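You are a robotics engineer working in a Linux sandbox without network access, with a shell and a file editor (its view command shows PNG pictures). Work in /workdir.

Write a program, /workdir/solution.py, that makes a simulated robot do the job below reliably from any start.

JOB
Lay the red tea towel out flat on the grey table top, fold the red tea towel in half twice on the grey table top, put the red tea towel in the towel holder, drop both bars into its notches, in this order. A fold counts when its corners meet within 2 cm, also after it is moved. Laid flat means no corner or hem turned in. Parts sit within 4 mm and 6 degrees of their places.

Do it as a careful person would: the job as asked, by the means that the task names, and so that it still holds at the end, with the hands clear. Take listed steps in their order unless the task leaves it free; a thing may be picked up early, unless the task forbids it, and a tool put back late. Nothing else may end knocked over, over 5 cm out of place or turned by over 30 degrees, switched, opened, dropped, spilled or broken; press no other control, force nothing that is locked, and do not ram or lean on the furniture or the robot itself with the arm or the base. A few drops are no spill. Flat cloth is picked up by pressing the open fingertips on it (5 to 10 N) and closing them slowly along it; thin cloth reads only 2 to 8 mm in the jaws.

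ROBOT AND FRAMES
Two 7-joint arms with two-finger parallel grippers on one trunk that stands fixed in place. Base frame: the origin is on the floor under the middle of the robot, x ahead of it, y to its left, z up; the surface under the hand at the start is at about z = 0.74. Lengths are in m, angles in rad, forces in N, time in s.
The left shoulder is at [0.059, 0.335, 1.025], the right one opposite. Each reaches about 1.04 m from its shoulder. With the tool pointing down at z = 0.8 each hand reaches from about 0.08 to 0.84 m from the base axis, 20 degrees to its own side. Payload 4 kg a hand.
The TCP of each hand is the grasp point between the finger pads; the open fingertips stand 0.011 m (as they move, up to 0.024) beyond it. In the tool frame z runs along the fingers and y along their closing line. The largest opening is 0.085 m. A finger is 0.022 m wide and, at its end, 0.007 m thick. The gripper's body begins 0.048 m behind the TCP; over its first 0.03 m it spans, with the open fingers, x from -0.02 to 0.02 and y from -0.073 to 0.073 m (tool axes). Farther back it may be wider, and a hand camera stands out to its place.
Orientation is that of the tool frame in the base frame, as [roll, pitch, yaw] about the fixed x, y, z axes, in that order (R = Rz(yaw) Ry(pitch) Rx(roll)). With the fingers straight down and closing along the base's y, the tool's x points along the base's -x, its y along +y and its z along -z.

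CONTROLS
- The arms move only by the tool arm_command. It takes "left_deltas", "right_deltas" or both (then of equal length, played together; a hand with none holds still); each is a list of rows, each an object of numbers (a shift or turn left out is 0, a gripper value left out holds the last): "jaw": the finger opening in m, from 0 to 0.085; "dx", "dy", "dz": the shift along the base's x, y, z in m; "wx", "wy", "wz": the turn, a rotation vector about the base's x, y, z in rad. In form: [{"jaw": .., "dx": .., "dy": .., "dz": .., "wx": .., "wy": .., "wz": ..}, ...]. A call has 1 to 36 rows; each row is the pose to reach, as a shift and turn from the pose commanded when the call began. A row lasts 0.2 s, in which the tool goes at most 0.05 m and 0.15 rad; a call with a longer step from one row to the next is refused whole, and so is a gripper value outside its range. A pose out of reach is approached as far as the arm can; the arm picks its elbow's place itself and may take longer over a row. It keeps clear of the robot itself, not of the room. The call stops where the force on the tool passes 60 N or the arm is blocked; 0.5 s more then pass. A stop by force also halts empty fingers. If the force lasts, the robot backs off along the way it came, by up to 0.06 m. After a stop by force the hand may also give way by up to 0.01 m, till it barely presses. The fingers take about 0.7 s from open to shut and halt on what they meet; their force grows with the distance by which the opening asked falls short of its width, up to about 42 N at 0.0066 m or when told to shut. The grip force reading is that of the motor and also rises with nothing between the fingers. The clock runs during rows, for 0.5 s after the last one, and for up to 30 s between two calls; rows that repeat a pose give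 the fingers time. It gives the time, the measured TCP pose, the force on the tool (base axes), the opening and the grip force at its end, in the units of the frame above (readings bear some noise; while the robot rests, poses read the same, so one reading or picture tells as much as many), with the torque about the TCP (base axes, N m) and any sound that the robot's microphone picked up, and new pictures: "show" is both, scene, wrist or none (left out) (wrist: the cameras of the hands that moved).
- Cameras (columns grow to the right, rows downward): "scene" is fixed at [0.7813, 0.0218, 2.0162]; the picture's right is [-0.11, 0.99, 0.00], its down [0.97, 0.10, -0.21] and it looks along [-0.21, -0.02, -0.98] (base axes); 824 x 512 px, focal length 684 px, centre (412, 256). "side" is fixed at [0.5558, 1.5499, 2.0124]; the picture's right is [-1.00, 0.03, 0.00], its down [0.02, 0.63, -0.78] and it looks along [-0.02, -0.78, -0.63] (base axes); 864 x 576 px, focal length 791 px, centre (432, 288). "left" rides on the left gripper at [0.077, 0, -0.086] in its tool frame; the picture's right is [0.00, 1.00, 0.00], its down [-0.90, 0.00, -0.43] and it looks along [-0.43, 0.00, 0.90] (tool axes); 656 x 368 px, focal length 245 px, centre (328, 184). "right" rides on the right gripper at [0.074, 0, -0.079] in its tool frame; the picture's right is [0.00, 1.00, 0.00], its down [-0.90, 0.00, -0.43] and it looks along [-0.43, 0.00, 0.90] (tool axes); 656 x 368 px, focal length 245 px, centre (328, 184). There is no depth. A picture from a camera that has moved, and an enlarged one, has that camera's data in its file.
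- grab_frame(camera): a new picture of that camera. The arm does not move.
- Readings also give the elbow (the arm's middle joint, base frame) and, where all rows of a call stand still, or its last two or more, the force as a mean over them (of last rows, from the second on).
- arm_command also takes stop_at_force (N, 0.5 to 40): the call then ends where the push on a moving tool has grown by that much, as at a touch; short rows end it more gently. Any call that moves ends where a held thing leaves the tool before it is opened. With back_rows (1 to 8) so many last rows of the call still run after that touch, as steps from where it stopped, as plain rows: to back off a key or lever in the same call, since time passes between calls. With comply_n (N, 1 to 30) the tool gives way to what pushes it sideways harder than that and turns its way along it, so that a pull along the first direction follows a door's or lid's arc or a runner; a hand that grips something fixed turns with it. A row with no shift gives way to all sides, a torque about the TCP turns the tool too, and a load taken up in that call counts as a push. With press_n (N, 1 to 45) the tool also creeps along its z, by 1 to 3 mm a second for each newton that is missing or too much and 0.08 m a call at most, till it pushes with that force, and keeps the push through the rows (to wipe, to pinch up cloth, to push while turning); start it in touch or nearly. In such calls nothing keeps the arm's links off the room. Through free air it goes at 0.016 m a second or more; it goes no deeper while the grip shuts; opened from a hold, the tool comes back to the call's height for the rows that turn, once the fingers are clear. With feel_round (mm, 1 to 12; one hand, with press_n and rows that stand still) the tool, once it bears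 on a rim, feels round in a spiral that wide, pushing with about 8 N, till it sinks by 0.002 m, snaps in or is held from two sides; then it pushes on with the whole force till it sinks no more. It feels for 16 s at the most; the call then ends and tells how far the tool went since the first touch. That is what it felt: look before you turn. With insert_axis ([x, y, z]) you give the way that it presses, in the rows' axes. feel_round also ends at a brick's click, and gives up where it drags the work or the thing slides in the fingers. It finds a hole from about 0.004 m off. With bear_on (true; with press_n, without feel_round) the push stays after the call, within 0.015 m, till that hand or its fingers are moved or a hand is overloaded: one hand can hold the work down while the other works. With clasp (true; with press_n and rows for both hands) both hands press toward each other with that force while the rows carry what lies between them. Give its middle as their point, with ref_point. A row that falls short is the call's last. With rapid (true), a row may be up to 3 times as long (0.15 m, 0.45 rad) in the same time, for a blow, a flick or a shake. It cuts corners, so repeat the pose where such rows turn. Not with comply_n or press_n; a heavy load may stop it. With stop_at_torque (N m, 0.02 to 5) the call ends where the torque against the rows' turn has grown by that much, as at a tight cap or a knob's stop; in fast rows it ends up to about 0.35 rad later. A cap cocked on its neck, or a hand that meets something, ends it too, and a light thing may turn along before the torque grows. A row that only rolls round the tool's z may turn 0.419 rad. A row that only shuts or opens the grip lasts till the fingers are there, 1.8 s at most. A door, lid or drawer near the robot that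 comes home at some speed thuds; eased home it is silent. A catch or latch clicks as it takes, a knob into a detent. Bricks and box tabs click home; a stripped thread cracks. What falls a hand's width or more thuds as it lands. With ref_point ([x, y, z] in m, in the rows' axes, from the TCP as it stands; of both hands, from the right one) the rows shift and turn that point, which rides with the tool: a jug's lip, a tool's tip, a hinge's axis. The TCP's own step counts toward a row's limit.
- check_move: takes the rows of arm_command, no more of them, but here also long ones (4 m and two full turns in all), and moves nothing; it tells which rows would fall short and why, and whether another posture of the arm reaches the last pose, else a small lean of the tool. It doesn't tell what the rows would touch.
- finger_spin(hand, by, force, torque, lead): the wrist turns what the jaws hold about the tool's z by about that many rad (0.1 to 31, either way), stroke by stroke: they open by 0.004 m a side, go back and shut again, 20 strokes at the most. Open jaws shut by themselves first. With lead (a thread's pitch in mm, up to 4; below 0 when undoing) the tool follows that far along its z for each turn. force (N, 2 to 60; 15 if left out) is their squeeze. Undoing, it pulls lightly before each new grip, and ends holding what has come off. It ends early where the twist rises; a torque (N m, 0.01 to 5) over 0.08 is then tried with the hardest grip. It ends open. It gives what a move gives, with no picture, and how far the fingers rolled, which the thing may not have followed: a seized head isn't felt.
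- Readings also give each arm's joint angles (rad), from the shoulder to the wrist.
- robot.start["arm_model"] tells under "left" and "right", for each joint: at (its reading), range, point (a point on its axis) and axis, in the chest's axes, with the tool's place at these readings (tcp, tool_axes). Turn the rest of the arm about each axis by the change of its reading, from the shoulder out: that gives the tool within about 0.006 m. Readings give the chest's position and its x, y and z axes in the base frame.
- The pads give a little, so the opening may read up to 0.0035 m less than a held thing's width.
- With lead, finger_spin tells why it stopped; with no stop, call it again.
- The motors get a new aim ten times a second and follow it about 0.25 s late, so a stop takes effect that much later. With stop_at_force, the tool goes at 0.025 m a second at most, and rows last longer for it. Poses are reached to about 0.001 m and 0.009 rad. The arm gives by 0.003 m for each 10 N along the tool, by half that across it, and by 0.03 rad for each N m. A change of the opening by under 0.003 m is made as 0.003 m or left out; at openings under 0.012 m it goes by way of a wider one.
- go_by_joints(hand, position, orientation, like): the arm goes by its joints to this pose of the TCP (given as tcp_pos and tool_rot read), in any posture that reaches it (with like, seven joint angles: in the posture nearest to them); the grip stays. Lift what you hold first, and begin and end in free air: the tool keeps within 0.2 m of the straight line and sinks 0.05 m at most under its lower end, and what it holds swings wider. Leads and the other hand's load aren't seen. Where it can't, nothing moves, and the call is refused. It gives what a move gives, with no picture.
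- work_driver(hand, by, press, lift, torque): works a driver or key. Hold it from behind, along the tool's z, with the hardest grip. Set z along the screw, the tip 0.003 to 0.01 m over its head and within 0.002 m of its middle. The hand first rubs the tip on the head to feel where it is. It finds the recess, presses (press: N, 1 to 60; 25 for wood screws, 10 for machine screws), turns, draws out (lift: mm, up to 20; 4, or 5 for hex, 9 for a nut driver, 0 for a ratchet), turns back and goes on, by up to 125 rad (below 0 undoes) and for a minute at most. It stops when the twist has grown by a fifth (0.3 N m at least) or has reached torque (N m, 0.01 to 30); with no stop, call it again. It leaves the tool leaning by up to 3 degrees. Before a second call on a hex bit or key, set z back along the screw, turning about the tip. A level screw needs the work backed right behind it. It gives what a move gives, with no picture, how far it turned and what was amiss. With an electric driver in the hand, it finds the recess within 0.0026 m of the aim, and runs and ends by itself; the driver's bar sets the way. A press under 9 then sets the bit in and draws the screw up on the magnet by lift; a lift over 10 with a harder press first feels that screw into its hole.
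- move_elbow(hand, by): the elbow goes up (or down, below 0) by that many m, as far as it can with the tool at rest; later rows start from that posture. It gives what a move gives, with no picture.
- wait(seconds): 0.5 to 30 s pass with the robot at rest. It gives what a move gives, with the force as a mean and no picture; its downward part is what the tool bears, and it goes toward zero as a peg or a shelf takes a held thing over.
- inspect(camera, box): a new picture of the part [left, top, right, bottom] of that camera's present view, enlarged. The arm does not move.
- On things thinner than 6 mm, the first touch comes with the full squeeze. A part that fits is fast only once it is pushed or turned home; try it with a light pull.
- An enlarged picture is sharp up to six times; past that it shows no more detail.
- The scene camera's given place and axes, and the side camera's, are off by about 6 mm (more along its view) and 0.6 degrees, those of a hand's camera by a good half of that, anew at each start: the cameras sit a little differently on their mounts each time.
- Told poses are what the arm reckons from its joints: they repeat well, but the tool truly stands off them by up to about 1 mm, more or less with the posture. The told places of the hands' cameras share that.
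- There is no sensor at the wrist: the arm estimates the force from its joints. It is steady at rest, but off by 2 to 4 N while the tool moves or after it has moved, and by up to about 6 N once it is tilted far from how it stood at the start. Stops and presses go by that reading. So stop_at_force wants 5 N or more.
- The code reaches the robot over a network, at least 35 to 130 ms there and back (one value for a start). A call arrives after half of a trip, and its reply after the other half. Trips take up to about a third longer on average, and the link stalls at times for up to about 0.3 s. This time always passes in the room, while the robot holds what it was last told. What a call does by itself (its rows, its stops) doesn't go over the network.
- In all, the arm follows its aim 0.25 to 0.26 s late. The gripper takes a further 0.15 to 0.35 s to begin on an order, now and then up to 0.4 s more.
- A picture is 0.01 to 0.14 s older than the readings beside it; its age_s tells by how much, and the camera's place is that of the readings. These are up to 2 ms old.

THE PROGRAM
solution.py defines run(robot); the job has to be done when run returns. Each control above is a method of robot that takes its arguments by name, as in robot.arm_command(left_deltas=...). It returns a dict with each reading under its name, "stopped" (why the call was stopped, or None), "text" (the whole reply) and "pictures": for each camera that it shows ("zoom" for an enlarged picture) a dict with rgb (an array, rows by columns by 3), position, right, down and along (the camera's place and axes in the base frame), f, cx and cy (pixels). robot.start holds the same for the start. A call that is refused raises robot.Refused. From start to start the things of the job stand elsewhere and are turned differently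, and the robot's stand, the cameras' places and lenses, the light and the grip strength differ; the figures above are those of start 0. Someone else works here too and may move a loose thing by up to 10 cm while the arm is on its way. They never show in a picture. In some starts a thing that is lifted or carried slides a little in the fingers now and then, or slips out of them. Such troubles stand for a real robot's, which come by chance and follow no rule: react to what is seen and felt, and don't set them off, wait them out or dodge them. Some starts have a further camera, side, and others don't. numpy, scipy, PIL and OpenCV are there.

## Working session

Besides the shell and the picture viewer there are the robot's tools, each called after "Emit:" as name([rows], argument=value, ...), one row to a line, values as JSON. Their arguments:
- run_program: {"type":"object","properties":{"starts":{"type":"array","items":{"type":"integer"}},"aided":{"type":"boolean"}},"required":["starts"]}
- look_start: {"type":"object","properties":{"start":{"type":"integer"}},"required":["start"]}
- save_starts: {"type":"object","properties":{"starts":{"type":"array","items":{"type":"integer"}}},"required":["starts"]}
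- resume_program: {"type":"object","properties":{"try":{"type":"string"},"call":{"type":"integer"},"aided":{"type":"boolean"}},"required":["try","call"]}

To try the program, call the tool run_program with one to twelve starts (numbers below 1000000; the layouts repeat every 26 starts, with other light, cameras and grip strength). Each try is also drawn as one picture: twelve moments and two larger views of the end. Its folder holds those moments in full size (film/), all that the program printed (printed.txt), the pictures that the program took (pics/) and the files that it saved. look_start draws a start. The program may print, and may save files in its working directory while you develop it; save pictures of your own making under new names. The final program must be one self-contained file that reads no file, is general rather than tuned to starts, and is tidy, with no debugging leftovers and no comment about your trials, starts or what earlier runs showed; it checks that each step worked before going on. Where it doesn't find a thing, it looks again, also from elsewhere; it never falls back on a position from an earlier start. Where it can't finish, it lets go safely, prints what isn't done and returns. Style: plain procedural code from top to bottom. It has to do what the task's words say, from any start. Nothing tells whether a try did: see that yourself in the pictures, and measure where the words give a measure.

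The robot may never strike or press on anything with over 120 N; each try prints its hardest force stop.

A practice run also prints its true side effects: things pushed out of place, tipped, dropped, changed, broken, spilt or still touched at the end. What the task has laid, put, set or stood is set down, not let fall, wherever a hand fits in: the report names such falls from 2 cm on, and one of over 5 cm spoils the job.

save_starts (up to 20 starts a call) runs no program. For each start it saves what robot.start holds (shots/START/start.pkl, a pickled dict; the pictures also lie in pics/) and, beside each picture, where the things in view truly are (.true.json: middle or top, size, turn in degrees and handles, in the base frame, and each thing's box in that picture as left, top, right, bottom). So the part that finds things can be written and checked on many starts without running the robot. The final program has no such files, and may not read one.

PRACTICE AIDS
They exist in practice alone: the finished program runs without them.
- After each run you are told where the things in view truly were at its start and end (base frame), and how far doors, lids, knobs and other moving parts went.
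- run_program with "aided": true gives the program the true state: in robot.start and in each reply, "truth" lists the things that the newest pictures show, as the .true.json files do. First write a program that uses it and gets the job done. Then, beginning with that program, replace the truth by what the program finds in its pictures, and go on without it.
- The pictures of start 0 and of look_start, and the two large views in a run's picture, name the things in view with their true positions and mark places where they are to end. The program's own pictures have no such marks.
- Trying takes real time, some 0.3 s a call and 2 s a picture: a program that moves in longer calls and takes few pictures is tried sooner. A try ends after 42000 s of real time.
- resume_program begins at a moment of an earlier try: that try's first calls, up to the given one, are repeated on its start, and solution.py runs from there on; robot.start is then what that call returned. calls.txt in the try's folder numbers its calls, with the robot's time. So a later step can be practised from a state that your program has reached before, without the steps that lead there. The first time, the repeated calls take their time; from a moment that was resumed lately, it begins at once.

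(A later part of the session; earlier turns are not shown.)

View /tmp/m1.png

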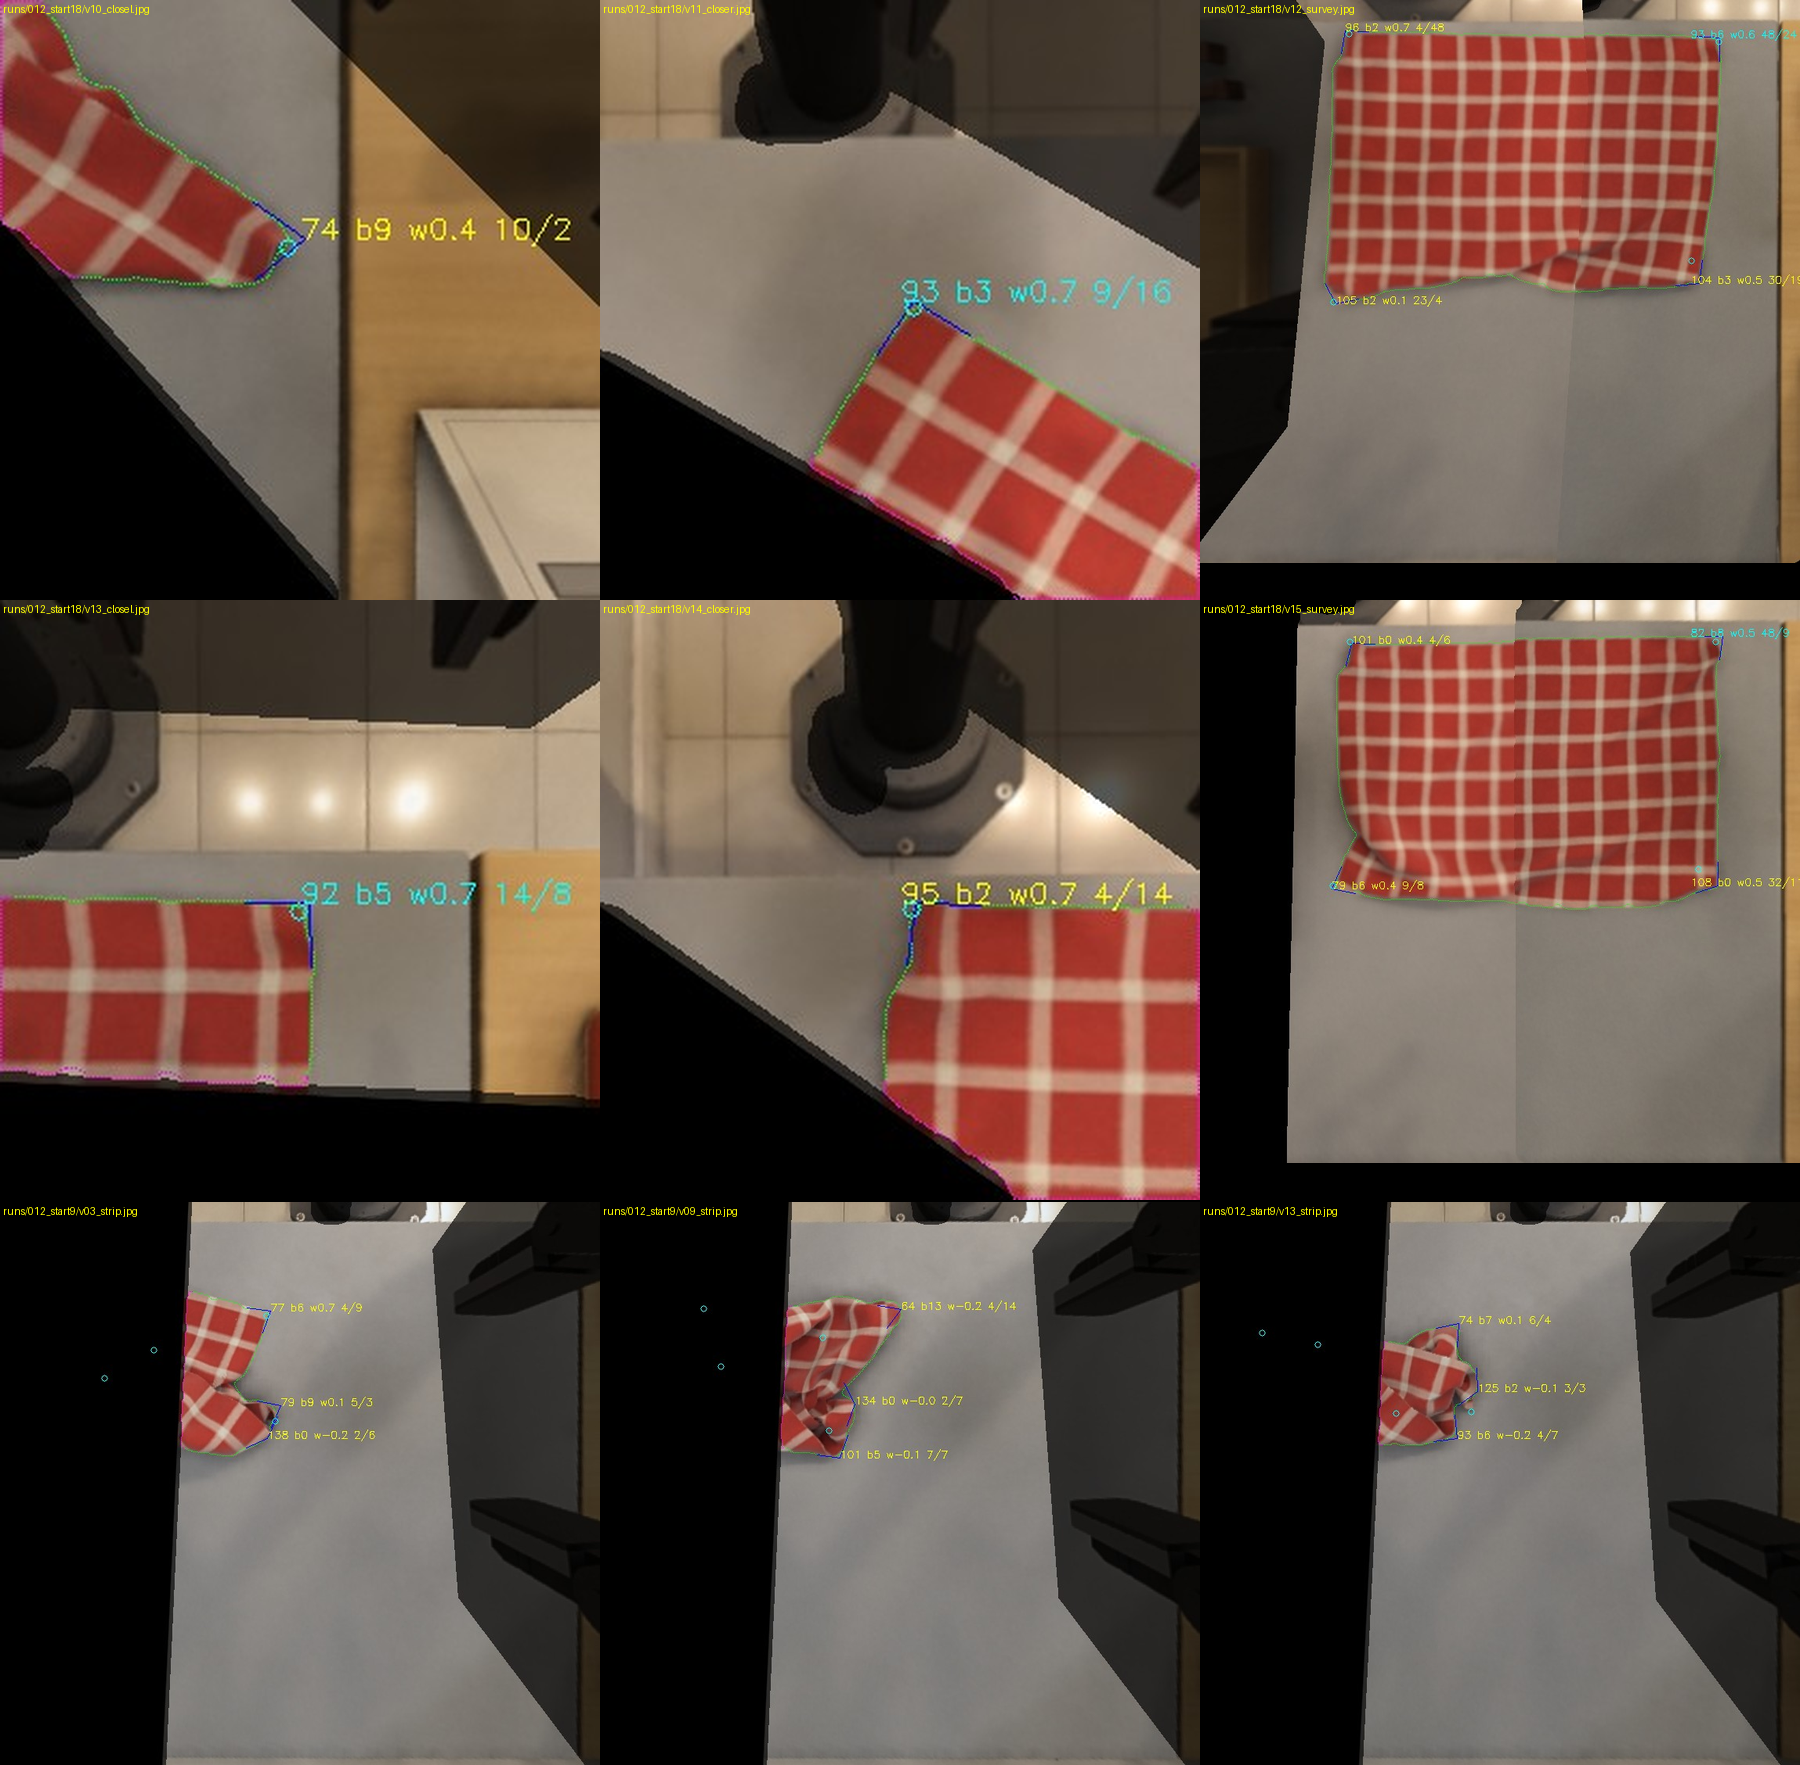

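```bash
cd /workdir; ls; wc -l *.py; cat core.py
```

```text
cloth.py
core.py
dev.py
pics
runs
shots
solution.py
start0
tools
  322 cloth.py
  366 core.py
   58 dev.py
    5 solution.py
  751 total
import math

import cv2
import numpy as np
from scipy import ndimage
from scipy.spatial.transform import Rotation

HANDS = ("left", "right")
OTHER = {"left": "right", "right": "left"}
SIDE = {"left": 1.0, "right": -1.0}
SHOULDER = {"left": np.array([0.06, 0.333, 1.025]), "right": np.array([0.06, -0.333, 1.025])}
UPPER_ARM, FOREARM, WRIST_TO_TIP, TCP_TO_TIP = 0.4208, 0.3143, 0.3335, 0.024
DOWN = np.diag([-1.0, 1.0, -1.0])
UP = np.array([0.0, 0.0, 1.0])
TOP = 0.74
LONG, SHORT = 0.50, 0.35
S = {}


class Trouble(Exception):
    """The job cannot go on."""


class Retry(Exception):
    """A step went wrong and has to begin again with a new look."""


# ---------------------------------------------------------------- geometry

def norm(v):
    return float(np.linalg.norm(v))


def unit(v):
    v = np.asarray(v, float)
    return v / (norm(v) + 1e-12)


def along(angle):
    return np.array([np.cos(angle), np.sin(angle)])


def heading(v):
    return math.atan2(v[1], v[0])


def across(v):
    return np.array([-v[1], v[0]])


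def wrap(angle, period=2 * math.pi):
    return (angle + period / 2) % period - period / 2


def at(xy, height):
    """The point that lies so high over the table top."""
    return np.array([xy[0], xy[1], TOP + height])


def turn(vector):
    return Rotation.from_rotvec(vector).as_matrix()


def turn_vector(matrix):
    return Rotation.from_matrix(matrix).as_rotvec()


def tool_axes(yaw, lean):
    """Fingers down, turned by yaw (0: camera toward the robot), then leant so that they point along lean."""
    return turn([lean[1], -lean[0], 0.0]) @ turn([0.0, 0.0, yaw]) @ DOWN


# ---------------------------------------------------------------- reach

def posture(hand, tip, axes):
    """Shoulder-to-wrist distance, wrist bend and wrist roll, with the elbow up."""
    z = axes[:, 2]
    wrist = tip - WRIST_TO_TIP * z - SHOULDER[hand]
    span = norm(wrist)
    rise = math.acos(np.clip((UPPER_ARM ** 2 + span ** 2 - FOREARM ** 2) / (2 * UPPER_ARM * span), -1, 1))
    out = wrist / span
    elbow = UPPER_ARM * (math.cos(rise) * out + math.sin(rise) * unit(UP - out[2] * out))
    forearm = unit(wrist - elbow)
    front = unit(forearm - (forearm @ z) * z)
    return span, math.acos(np.clip(forearm @ z, -1, 1)), math.atan2(np.cross(axes[:, 0], front) @ z, front @ axes[:, 0])


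def reach_lean(hand, tip, lean=(0.0, 0.0), way=None, most=1.6):
    """The lean nearest to the wished one, changed along way, with which the arm reaches tip; None if none does."""
    outward = unit((tip - SHOULDER[hand])[:2])
    way = outward if way is None else way * np.sign(way @ outward + 1e-9)
    lean = np.asarray(lean, float)
    sign = -1.0 if posture(hand, tip, tool_axes(0.0, lean))[0] < 0.275 else 1.0
    for extra in np.arange(0.0, most, 0.02):
        span, bend, _ = posture(hand, tip, tool_axes(0.0, lean + sign * extra * way))
        if 0.275 <= span <= 0.712 and bend <= 1.9:
            return lean + sign * extra * way
    return None


def yaw_room(hand, tip, yaw):
    """How far the last joint stays from its ends."""
    return math.pi - abs(yaw - heading(tip - SHOULDER[hand]) - math.pi)


def pick_yaw(hand, tip, closing, near=None, then=()):
    """A yaw that shuts the fingers along closing and leaves room for the later (tip, turn) pairs."""
    near = S[hand]["yaw"] if near is None else near
    first = wrap(heading(closing) - math.pi / 2, math.pi)

    def cost(yaw):
        room = min([yaw_room(hand, tip, yaw)] + [yaw_room(hand, p, yaw + by) for p, by in then])
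        return abs(yaw - near) + 40 * max(0.0, 0.3 - room)

    return min((first + k * math.pi for k in range(-1, 4)), key=cost)


# ---------------------------------------------------------------- moving

def note(reply):
    if "left_tcp_pos" in reply:
        S["now"] = reply
    for name, pic in (reply.get("pictures") or {}).items():
        pic["wrist"] = name in HANDS
    if "truth" in reply:
        S["truth"] = reply["truth"]
    return reply


def tool_pose(hand):
    now = S["now"]
    return np.array(now[hand + "_tcp_pos"], float), Rotation.from_euler("xyz", now[hand + "_tool_rot"]).as_matrix()


def tip_of(hand):
    tcp, axes = tool_pose(hand)
    return tcp + TCP_TO_TIP * axes[:, 2]


def width(hand):
    return S["now"][hand + "_width"]


def force(hand):
    return np.array(S["now"][hand + "_contact_force"])


def read_hand(hand):
    """Takes the hand's place, yaw and lean from the readings; the yaw's winding comes from the last joint."""
    axes = tool_pose(hand)[1]
    lean = unit(axes[:2, 2]) * math.acos(np.clip(-axes[2, 2], -1, 1))
    yaw = heading(tool_axes(0.0, lean).T @ axes[:, 1] * [-1, 1, 1]) - math.pi / 2
    about = heading(tip_of(hand) - SHOULDER[hand]) + math.pi - SIDE[hand] * S["now"][hand + "_joint angles"][6]
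    about = S[hand]["yaw"] if hand in S else about
    S[hand] = {"tip": tip_of(hand), "yaw": about + wrap(yaw - about), "lean": lean, "jaw": S.get(hand, {}).get("jaw")}


def play(paths, **options):
    """Plays lists of hand states, one for each row, in as many calls as it takes."""
    count = len(next(iter(paths.values())))
    size = math.ceil(count / math.ceil(count / 36))
    for first in range(0, count, size):
        rows = {}
        for hand, path in paths.items():
            tcp, axes = tool_pose(hand)
            rows[hand + "_deltas"] = []
            for state in path[first:first + size]:
                aim = tool_axes(state["yaw"], state["lean"])
                step = np.r_[state["tip"] - TCP_TO_TIP * aim[:, 2] - tcp, turn_vector(aim @ axes.T)]
                row = dict(zip(("dx", "dy", "dz", "wx", "wy", "wz"), map(float, step)))
                if state["jaw"] is not None:
                    row["jaw"] = float(state["jaw"])
                rows[hand + "_deltas"].append(row)
        last = first + size >= count
        reply = note(S["robot"].arm_command(**rows, **{k: v for k, v in options.items() if last or k != "show"}))
        for hand, path in paths.items():
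            S[hand] = dict(path[min(first + size, count) - 1])
            miss = norm(tip_of(hand) - S[hand]["tip"])
            if miss > 0.008 or reply["stopped"]:
                log("   off", hand, round(miss, 4), reply["stopped"], [x for x in reply["text"].split("\n") if "short" in x])
            read_hand(hand)
        if reply["stopped"] and "stop_at_force" in options and "left the tool" not in reply["stopped"]:
            break
        if reply["stopped"]:
            raise Retry(reply["stopped"])
    return reply


def between(hand, a, b, part):
    state = {k: a[k] + (b[k] - a[k]) * part for k in ("tip", "yaw", "lean")}
    lean = reach_lean(hand, state["tip"], state["lean"])
    state["lean"] = state["lean"] if lean is None else lean
    state["jaw"] = b["jaw"]
    return state


def row_load(a, b, speed):
    """The step from one hand state to the next, as a part of what one row may hold."""
    ra, rb = tool_axes(a["yaw"], a["lean"]), tool_axes(b["yaw"], b["lean"])
    shift = norm(b["tip"] - a["tip"] - TCP_TO_TIP * (rb[:, 2] - ra[:, 2]))
    return max(shift / (0.2 * speed), norm(turn_vector(rb @ ra.T)) / 0.14)


def move(goals, speed=0.23, hold=0, **options):
    """Moves the hands together through their lists of goals (tip, yaw, lean, jaw; what is left out stays)."""
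    goals = {h: g if isinstance(g, list) else [g] for h, g in goals.items()}
    ends = {h: dict(S[h]) for h in goals}
    paths = {h: [dict(S[h])] for h in goals}
    for leg in range(max(len(g) for g in goals.values())):
        starts = ends
        ends = {h: {**starts[h], **(g[leg] if leg < len(g) else {})} for h, g in goals.items()}
        for end in ends.values():
            end["tip"], end["lean"] = np.asarray(end["tip"], float), np.asarray(end["lean"], float)
        parts = np.linspace(0.0, 1.0, 13)
        fine = {h: [paths[h][-1]] + [between(h, starts[h], ends[h], p) for p in parts[1:]] for h in goals}
        loads = np.max([[row_load(a, b, speed) for a, b in zip(f, f[1:])] for f in fine.values()], axis=0)
        total = np.r_[0.0, np.cumsum(loads + 1e-6)]
        for place in np.interp(np.linspace(0.0, total[-1], math.ceil(total[-1]) + 1)[1:], total, range(13)):
            i = min(int(place), 11)
            for h, f in fine.items():
                state = {k: f[i][k] + (f[i + 1][k] - f[i][k]) * (place - i) for k in ("tip", "yaw", "lean")}
                paths[h].append({**state, "jaw": ends[h]["jaw"]})
    return play({h: p[1:] + [p[-1]] * hold for h, p in paths.items()}, **options)


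# ---------------------------------------------------------------- seeing

def project(pic, points):
    d = np.asarray(points, float) - pic["position"]
    depth = np.maximum(d @ pic["along"], 1e-6)
    return np.stack([pic["cx"] + pic["f"] * (d @ pic["right"]) / depth, pic["cy"] + pic["f"] * (d @ pic["down"]) / depth], -1)


def on_plane(pic, pixels, z):
    px = np.asarray(pixels, float)
    ray = pic["along"] + ((px[..., :1] - pic["cx"]) * pic["right"] + (px[..., 1:] - pic["cy"]) * pic["down"]) / pic["f"]
    return pic["position"] + ray * (z - pic["position"][2]) / ray[..., 2:]


def disc(radius):
    return cv2.getStructuringElement(cv2.MORPH_ELLIPSE, (2 * radius + 1, 2 * radius + 1))


def from_above(pic, low, high, height, cell):
    """The picture redrawn on a level plane (rows along x, columns along y), and where it has something to show."""
    x, y = np.meshgrid(np.arange(low[0], high[0], cell), np.arange(low[1], high[1], cell), indexing="ij")
    px = (project(pic, np.stack([x, y, np.full_like(x, TOP + height)], -1)) - 0.5).astype(np.float32)
    rows, cols = pic["rgb"].shape[:2]
    shown = (px[..., 0] > 0) & (px[..., 0] < cols - 1) & (px[..., 1] > 0) & (px[..., 1] < rows - 1)
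    if pic.get("wrist"):
        u, v = (px[..., 0] - pic["cx"]) / pic["f"], (px[..., 1] - pic["cy"]) / pic["f"]
        shown &= (v < 0.07) | (np.abs(u) > 0.45 + 1.3 * (v - 0.07))
    return cv2.remap(np.ascontiguousarray(pic["rgb"]), px[..., 0], px[..., 1], cv2.INTER_LINEAR).astype(np.float32), shown


def tints(rgb, shown):
    """Redness, yellowness and brightness as logarithms, each against the grey of the table."""
    r, g, b = np.moveaxis(np.log(rgb + 6.0), -1, 0)
    red, yellow, light = r - g, g - b, g
    grey = shown & (red < 0.24) & (yellow < 0.3) & (light > np.percentile(light[shown], 90) - 0.7)
    if grey.sum() < 50:
        grey = shown
    return [c - np.median(c[grey]) for c in (red, yellow, light)]


def cloth_view(pics, low, high, height=0.002, cell=0.001):
    """The towel seen from above in one or more pictures: its mask, its outline, and where nothing is known."""
    best = None
    for pic in pics:
        rgb, shown = from_above(pic, low, high, height, cell)
        if shown.sum() < 500:
            continue
        red, yellow, light = tints(cv2.GaussianBlur(rgb, (0, 0), 0.8), shown)
        dark = ((light < -0.8) & (red < 0.25)).astype(np.uint8)
        dark = cv2.dilate(cv2.morphologyEx(dark, cv2.MORPH_OPEN, disc(9)), disc(5))
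        x, y = np.ogrid[low[0]:high[0]:cell, low[1]:high[1]:cell]
        range_ = np.sqrt((x - pic["position"][0]) ** 2 + (y - pic["position"][1]) ** 2 + (pic["position"][2] - TOP) ** 2)
        layer = np.dstack([np.where(shown & (dark == 0), 1.0 / range_, 0.0), red, yellow, light, rgb])
        best = layer if best is None else np.where(layer[..., :1] > best[..., :1], layer, best)
    if best is None:
        return None
    known, red, yellow, light = best[..., 0] > 0, best[..., 1], best[..., 2], best[..., 3]
    strong = (known & (red > 0.5) & (yellow < 0.3 * red)).astype(np.uint8)
    strong = cv2.morphologyEx(strong, cv2.MORPH_OPEN, disc(2))
    pale = known & (red > 0.085) & (yellow < 0.6 * red + 0.06) & (cv2.dilate(strong, disc(13)) > 0)
    mask = cv2.morphologyEx(((strong > 0) | pale).astype(np.uint8), cv2.MORPH_OPEN, disc(1))
    mask = cv2.morphologyEx(mask, cv2.MORPH_CLOSE, disc(6))
    contours = cv2.findContours(mask, cv2.RETR_EXTERNAL, cv2.CHAIN_APPROX_NONE)[0]
    contour = max(contours, key=cv2.contourArea, default=None)
    if contour is None or cv2.contourArea(contour) * cell ** 2 < 0.0006:
        return None
    mask = cv2.drawContours(np.zeros_like(mask), [contour], -1, 1, -1)
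    cells = contour[:, 0, ::-1]
    edge = cv2.erode(np.pad(known, 1).astype(np.uint8), disc(5))[1:-1, 1:-1][cells[:, 0], cells[:, 1]] > 0
    ring = ndimage.gaussian_filter1d(cells * cell + low, 1.5, axis=0, mode="wrap")
    run = np.r_[0.0, np.cumsum(np.linalg.norm(np.diff(ring, axis=0), axis=1))]
    even = np.arange(0.0, run[-1], 0.001)
    outline = np.stack([np.interp(even, run, ring[:, k]) for k in (0, 1)], -1)
    free = np.interp(even, run, edge.astype(float)) > 0.99
    if np.sum(outline[:, 0] * np.roll(outline[:, 1], -1) - outline[:, 1] * np.roll(outline[:, 0], -1)) < 0:
        outline, free = outline[::-1], free[::-1]
    return {"mask": mask, "known": known, "outline": outline, "free": free, "low": np.array(low), "cell": cell, "rgb": best[..., 4:],
            "red": red, "area": mask.sum() * cell ** 2, "middle": np.array(ndimage.center_of_mass(mask)) * cell + low}


def fit_line(points):
    """A point, the direction from the first point to the last, and the scatter about the line."""
    middle = points.mean(0)
    way = np.linalg.svd(points - middle, full_matrices=False)[2][0]
    way = way * np.sign(way @ (points[-1] - points[0]) + 1e-12)
    return middle, way, float(np.std((points - middle) @ across(way)))


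def crossing(p, u, q, v):
    return p + u * ((q - p) @ across(v)) / (u @ across(v) + 1e-12)


def straight_run(view, index, step):
    """How many outline points on from index, in the sense of step, stay on one straight line."""
    line = view["outline"]
    points = line[(index + step * np.arange(8, min(640, len(line) // 2))) % len(line)]
    run = 0
    for n in range(12, len(points), 4):
        chord = unit(points[n] - points[0])
        if np.abs((points[:n] - points[0]) @ across(chord)).max() > 0.003 + 0.000018 * n:
            break
        run = n
    return run + 8


def weave_match(view, xy, way, radius=0.033):
    """How the checks round xy run: the size of the number tells how plainly, its real part how well along and across way."""
    i, j = np.round((xy - view["low"]) / view["cell"]).astype(int)
    r = int(radius / view["cell"])
    box = np.s_[max(i - r, 0):max(i + r, 2), max(j - r, 0):max(j + r, 2)]
    inside = cv2.erode(view["mask"] & view["known"], disc(3))[box]
    if inside.sum() < 200:
        return 0j
    dx, dy = np.gradient(cv2.GaussianBlur(view["red"][box], (0, 0), 1.5))
    weight = (dx ** 2 + dy ** 2) * inside
    return np.sum(weight * np.exp(4j * (np.arctan2(dy, dx) - heading(way)))) / (weight.sum() + 1e-9)


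def find_tips(view):
    """The pointed places of the outline, each with its two edges and whether it is a flat corner of the towel."""
    line, count = view["outline"], len(view["outline"])
    ahead, behind = np.roll(line, -22, 0) - line, line - np.roll(line, 22, 0)
    bend = np.arctan2(behind[:, 0] * ahead[:, 1] - behind[:, 1] * ahead[:, 0], np.sum(ahead * behind, 1))
    tips = []
    for i in np.flatnonzero((bend > 0.7) & (bend == ndimage.maximum_filter1d(bend, 41, mode="wrap"))):
        if not view["free"][(i + np.arange(-20, 21)) % count].all():
            continue
        runs = [straight_run(view, i, s) for s in (1, -1)]
        (p, u, su), (q, v, sv) = (fit_line(line[(i + s * np.arange(8, np.clip(n - 10, 35, 70))) % count]) for s, n in zip((1, -1), runs))
        angle = math.acos(np.clip(u @ v, -1, 1))
        point = crossing(p, u, q, v) if 0.9 < angle < 2.3 else line[i]
        blunt = float(np.min(np.linalg.norm(line - point, axis=1)))
        point = point if blunt < 0.012 else line[i]
        inward = unit(unit(p - line[i]) + unit(q - line[i]))
        weave = weave_match(view, point + 0.05 * inward, along(heading(inward) + math.pi / 4))
        around = point + 0.08 * along(np.linspace(0.0, 2 * math.pi, 72, endpoint=False)).T
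        bulk = 4 * np.mean(ndimage.map_coordinates(view["mask"], ((around - view["low"]) / view["cell"]).T, order=0))
        tips.append({"point": point, "inward": inward, "edges": (u, v), "angle": angle, "blunt": blunt, "weave": weave.real, "plain": abs(weave), "bulk": bulk,
                     "runs": [n * 0.001 for n in runs], "ends": [line[(i + s * n) % count] for s, n in zip((1, -1), runs)],
                     "clean": abs(angle - math.pi / 2) < 0.22 and blunt < 0.008 and min(runs) > 55 and weave.real > 0.45})
    return tips
```

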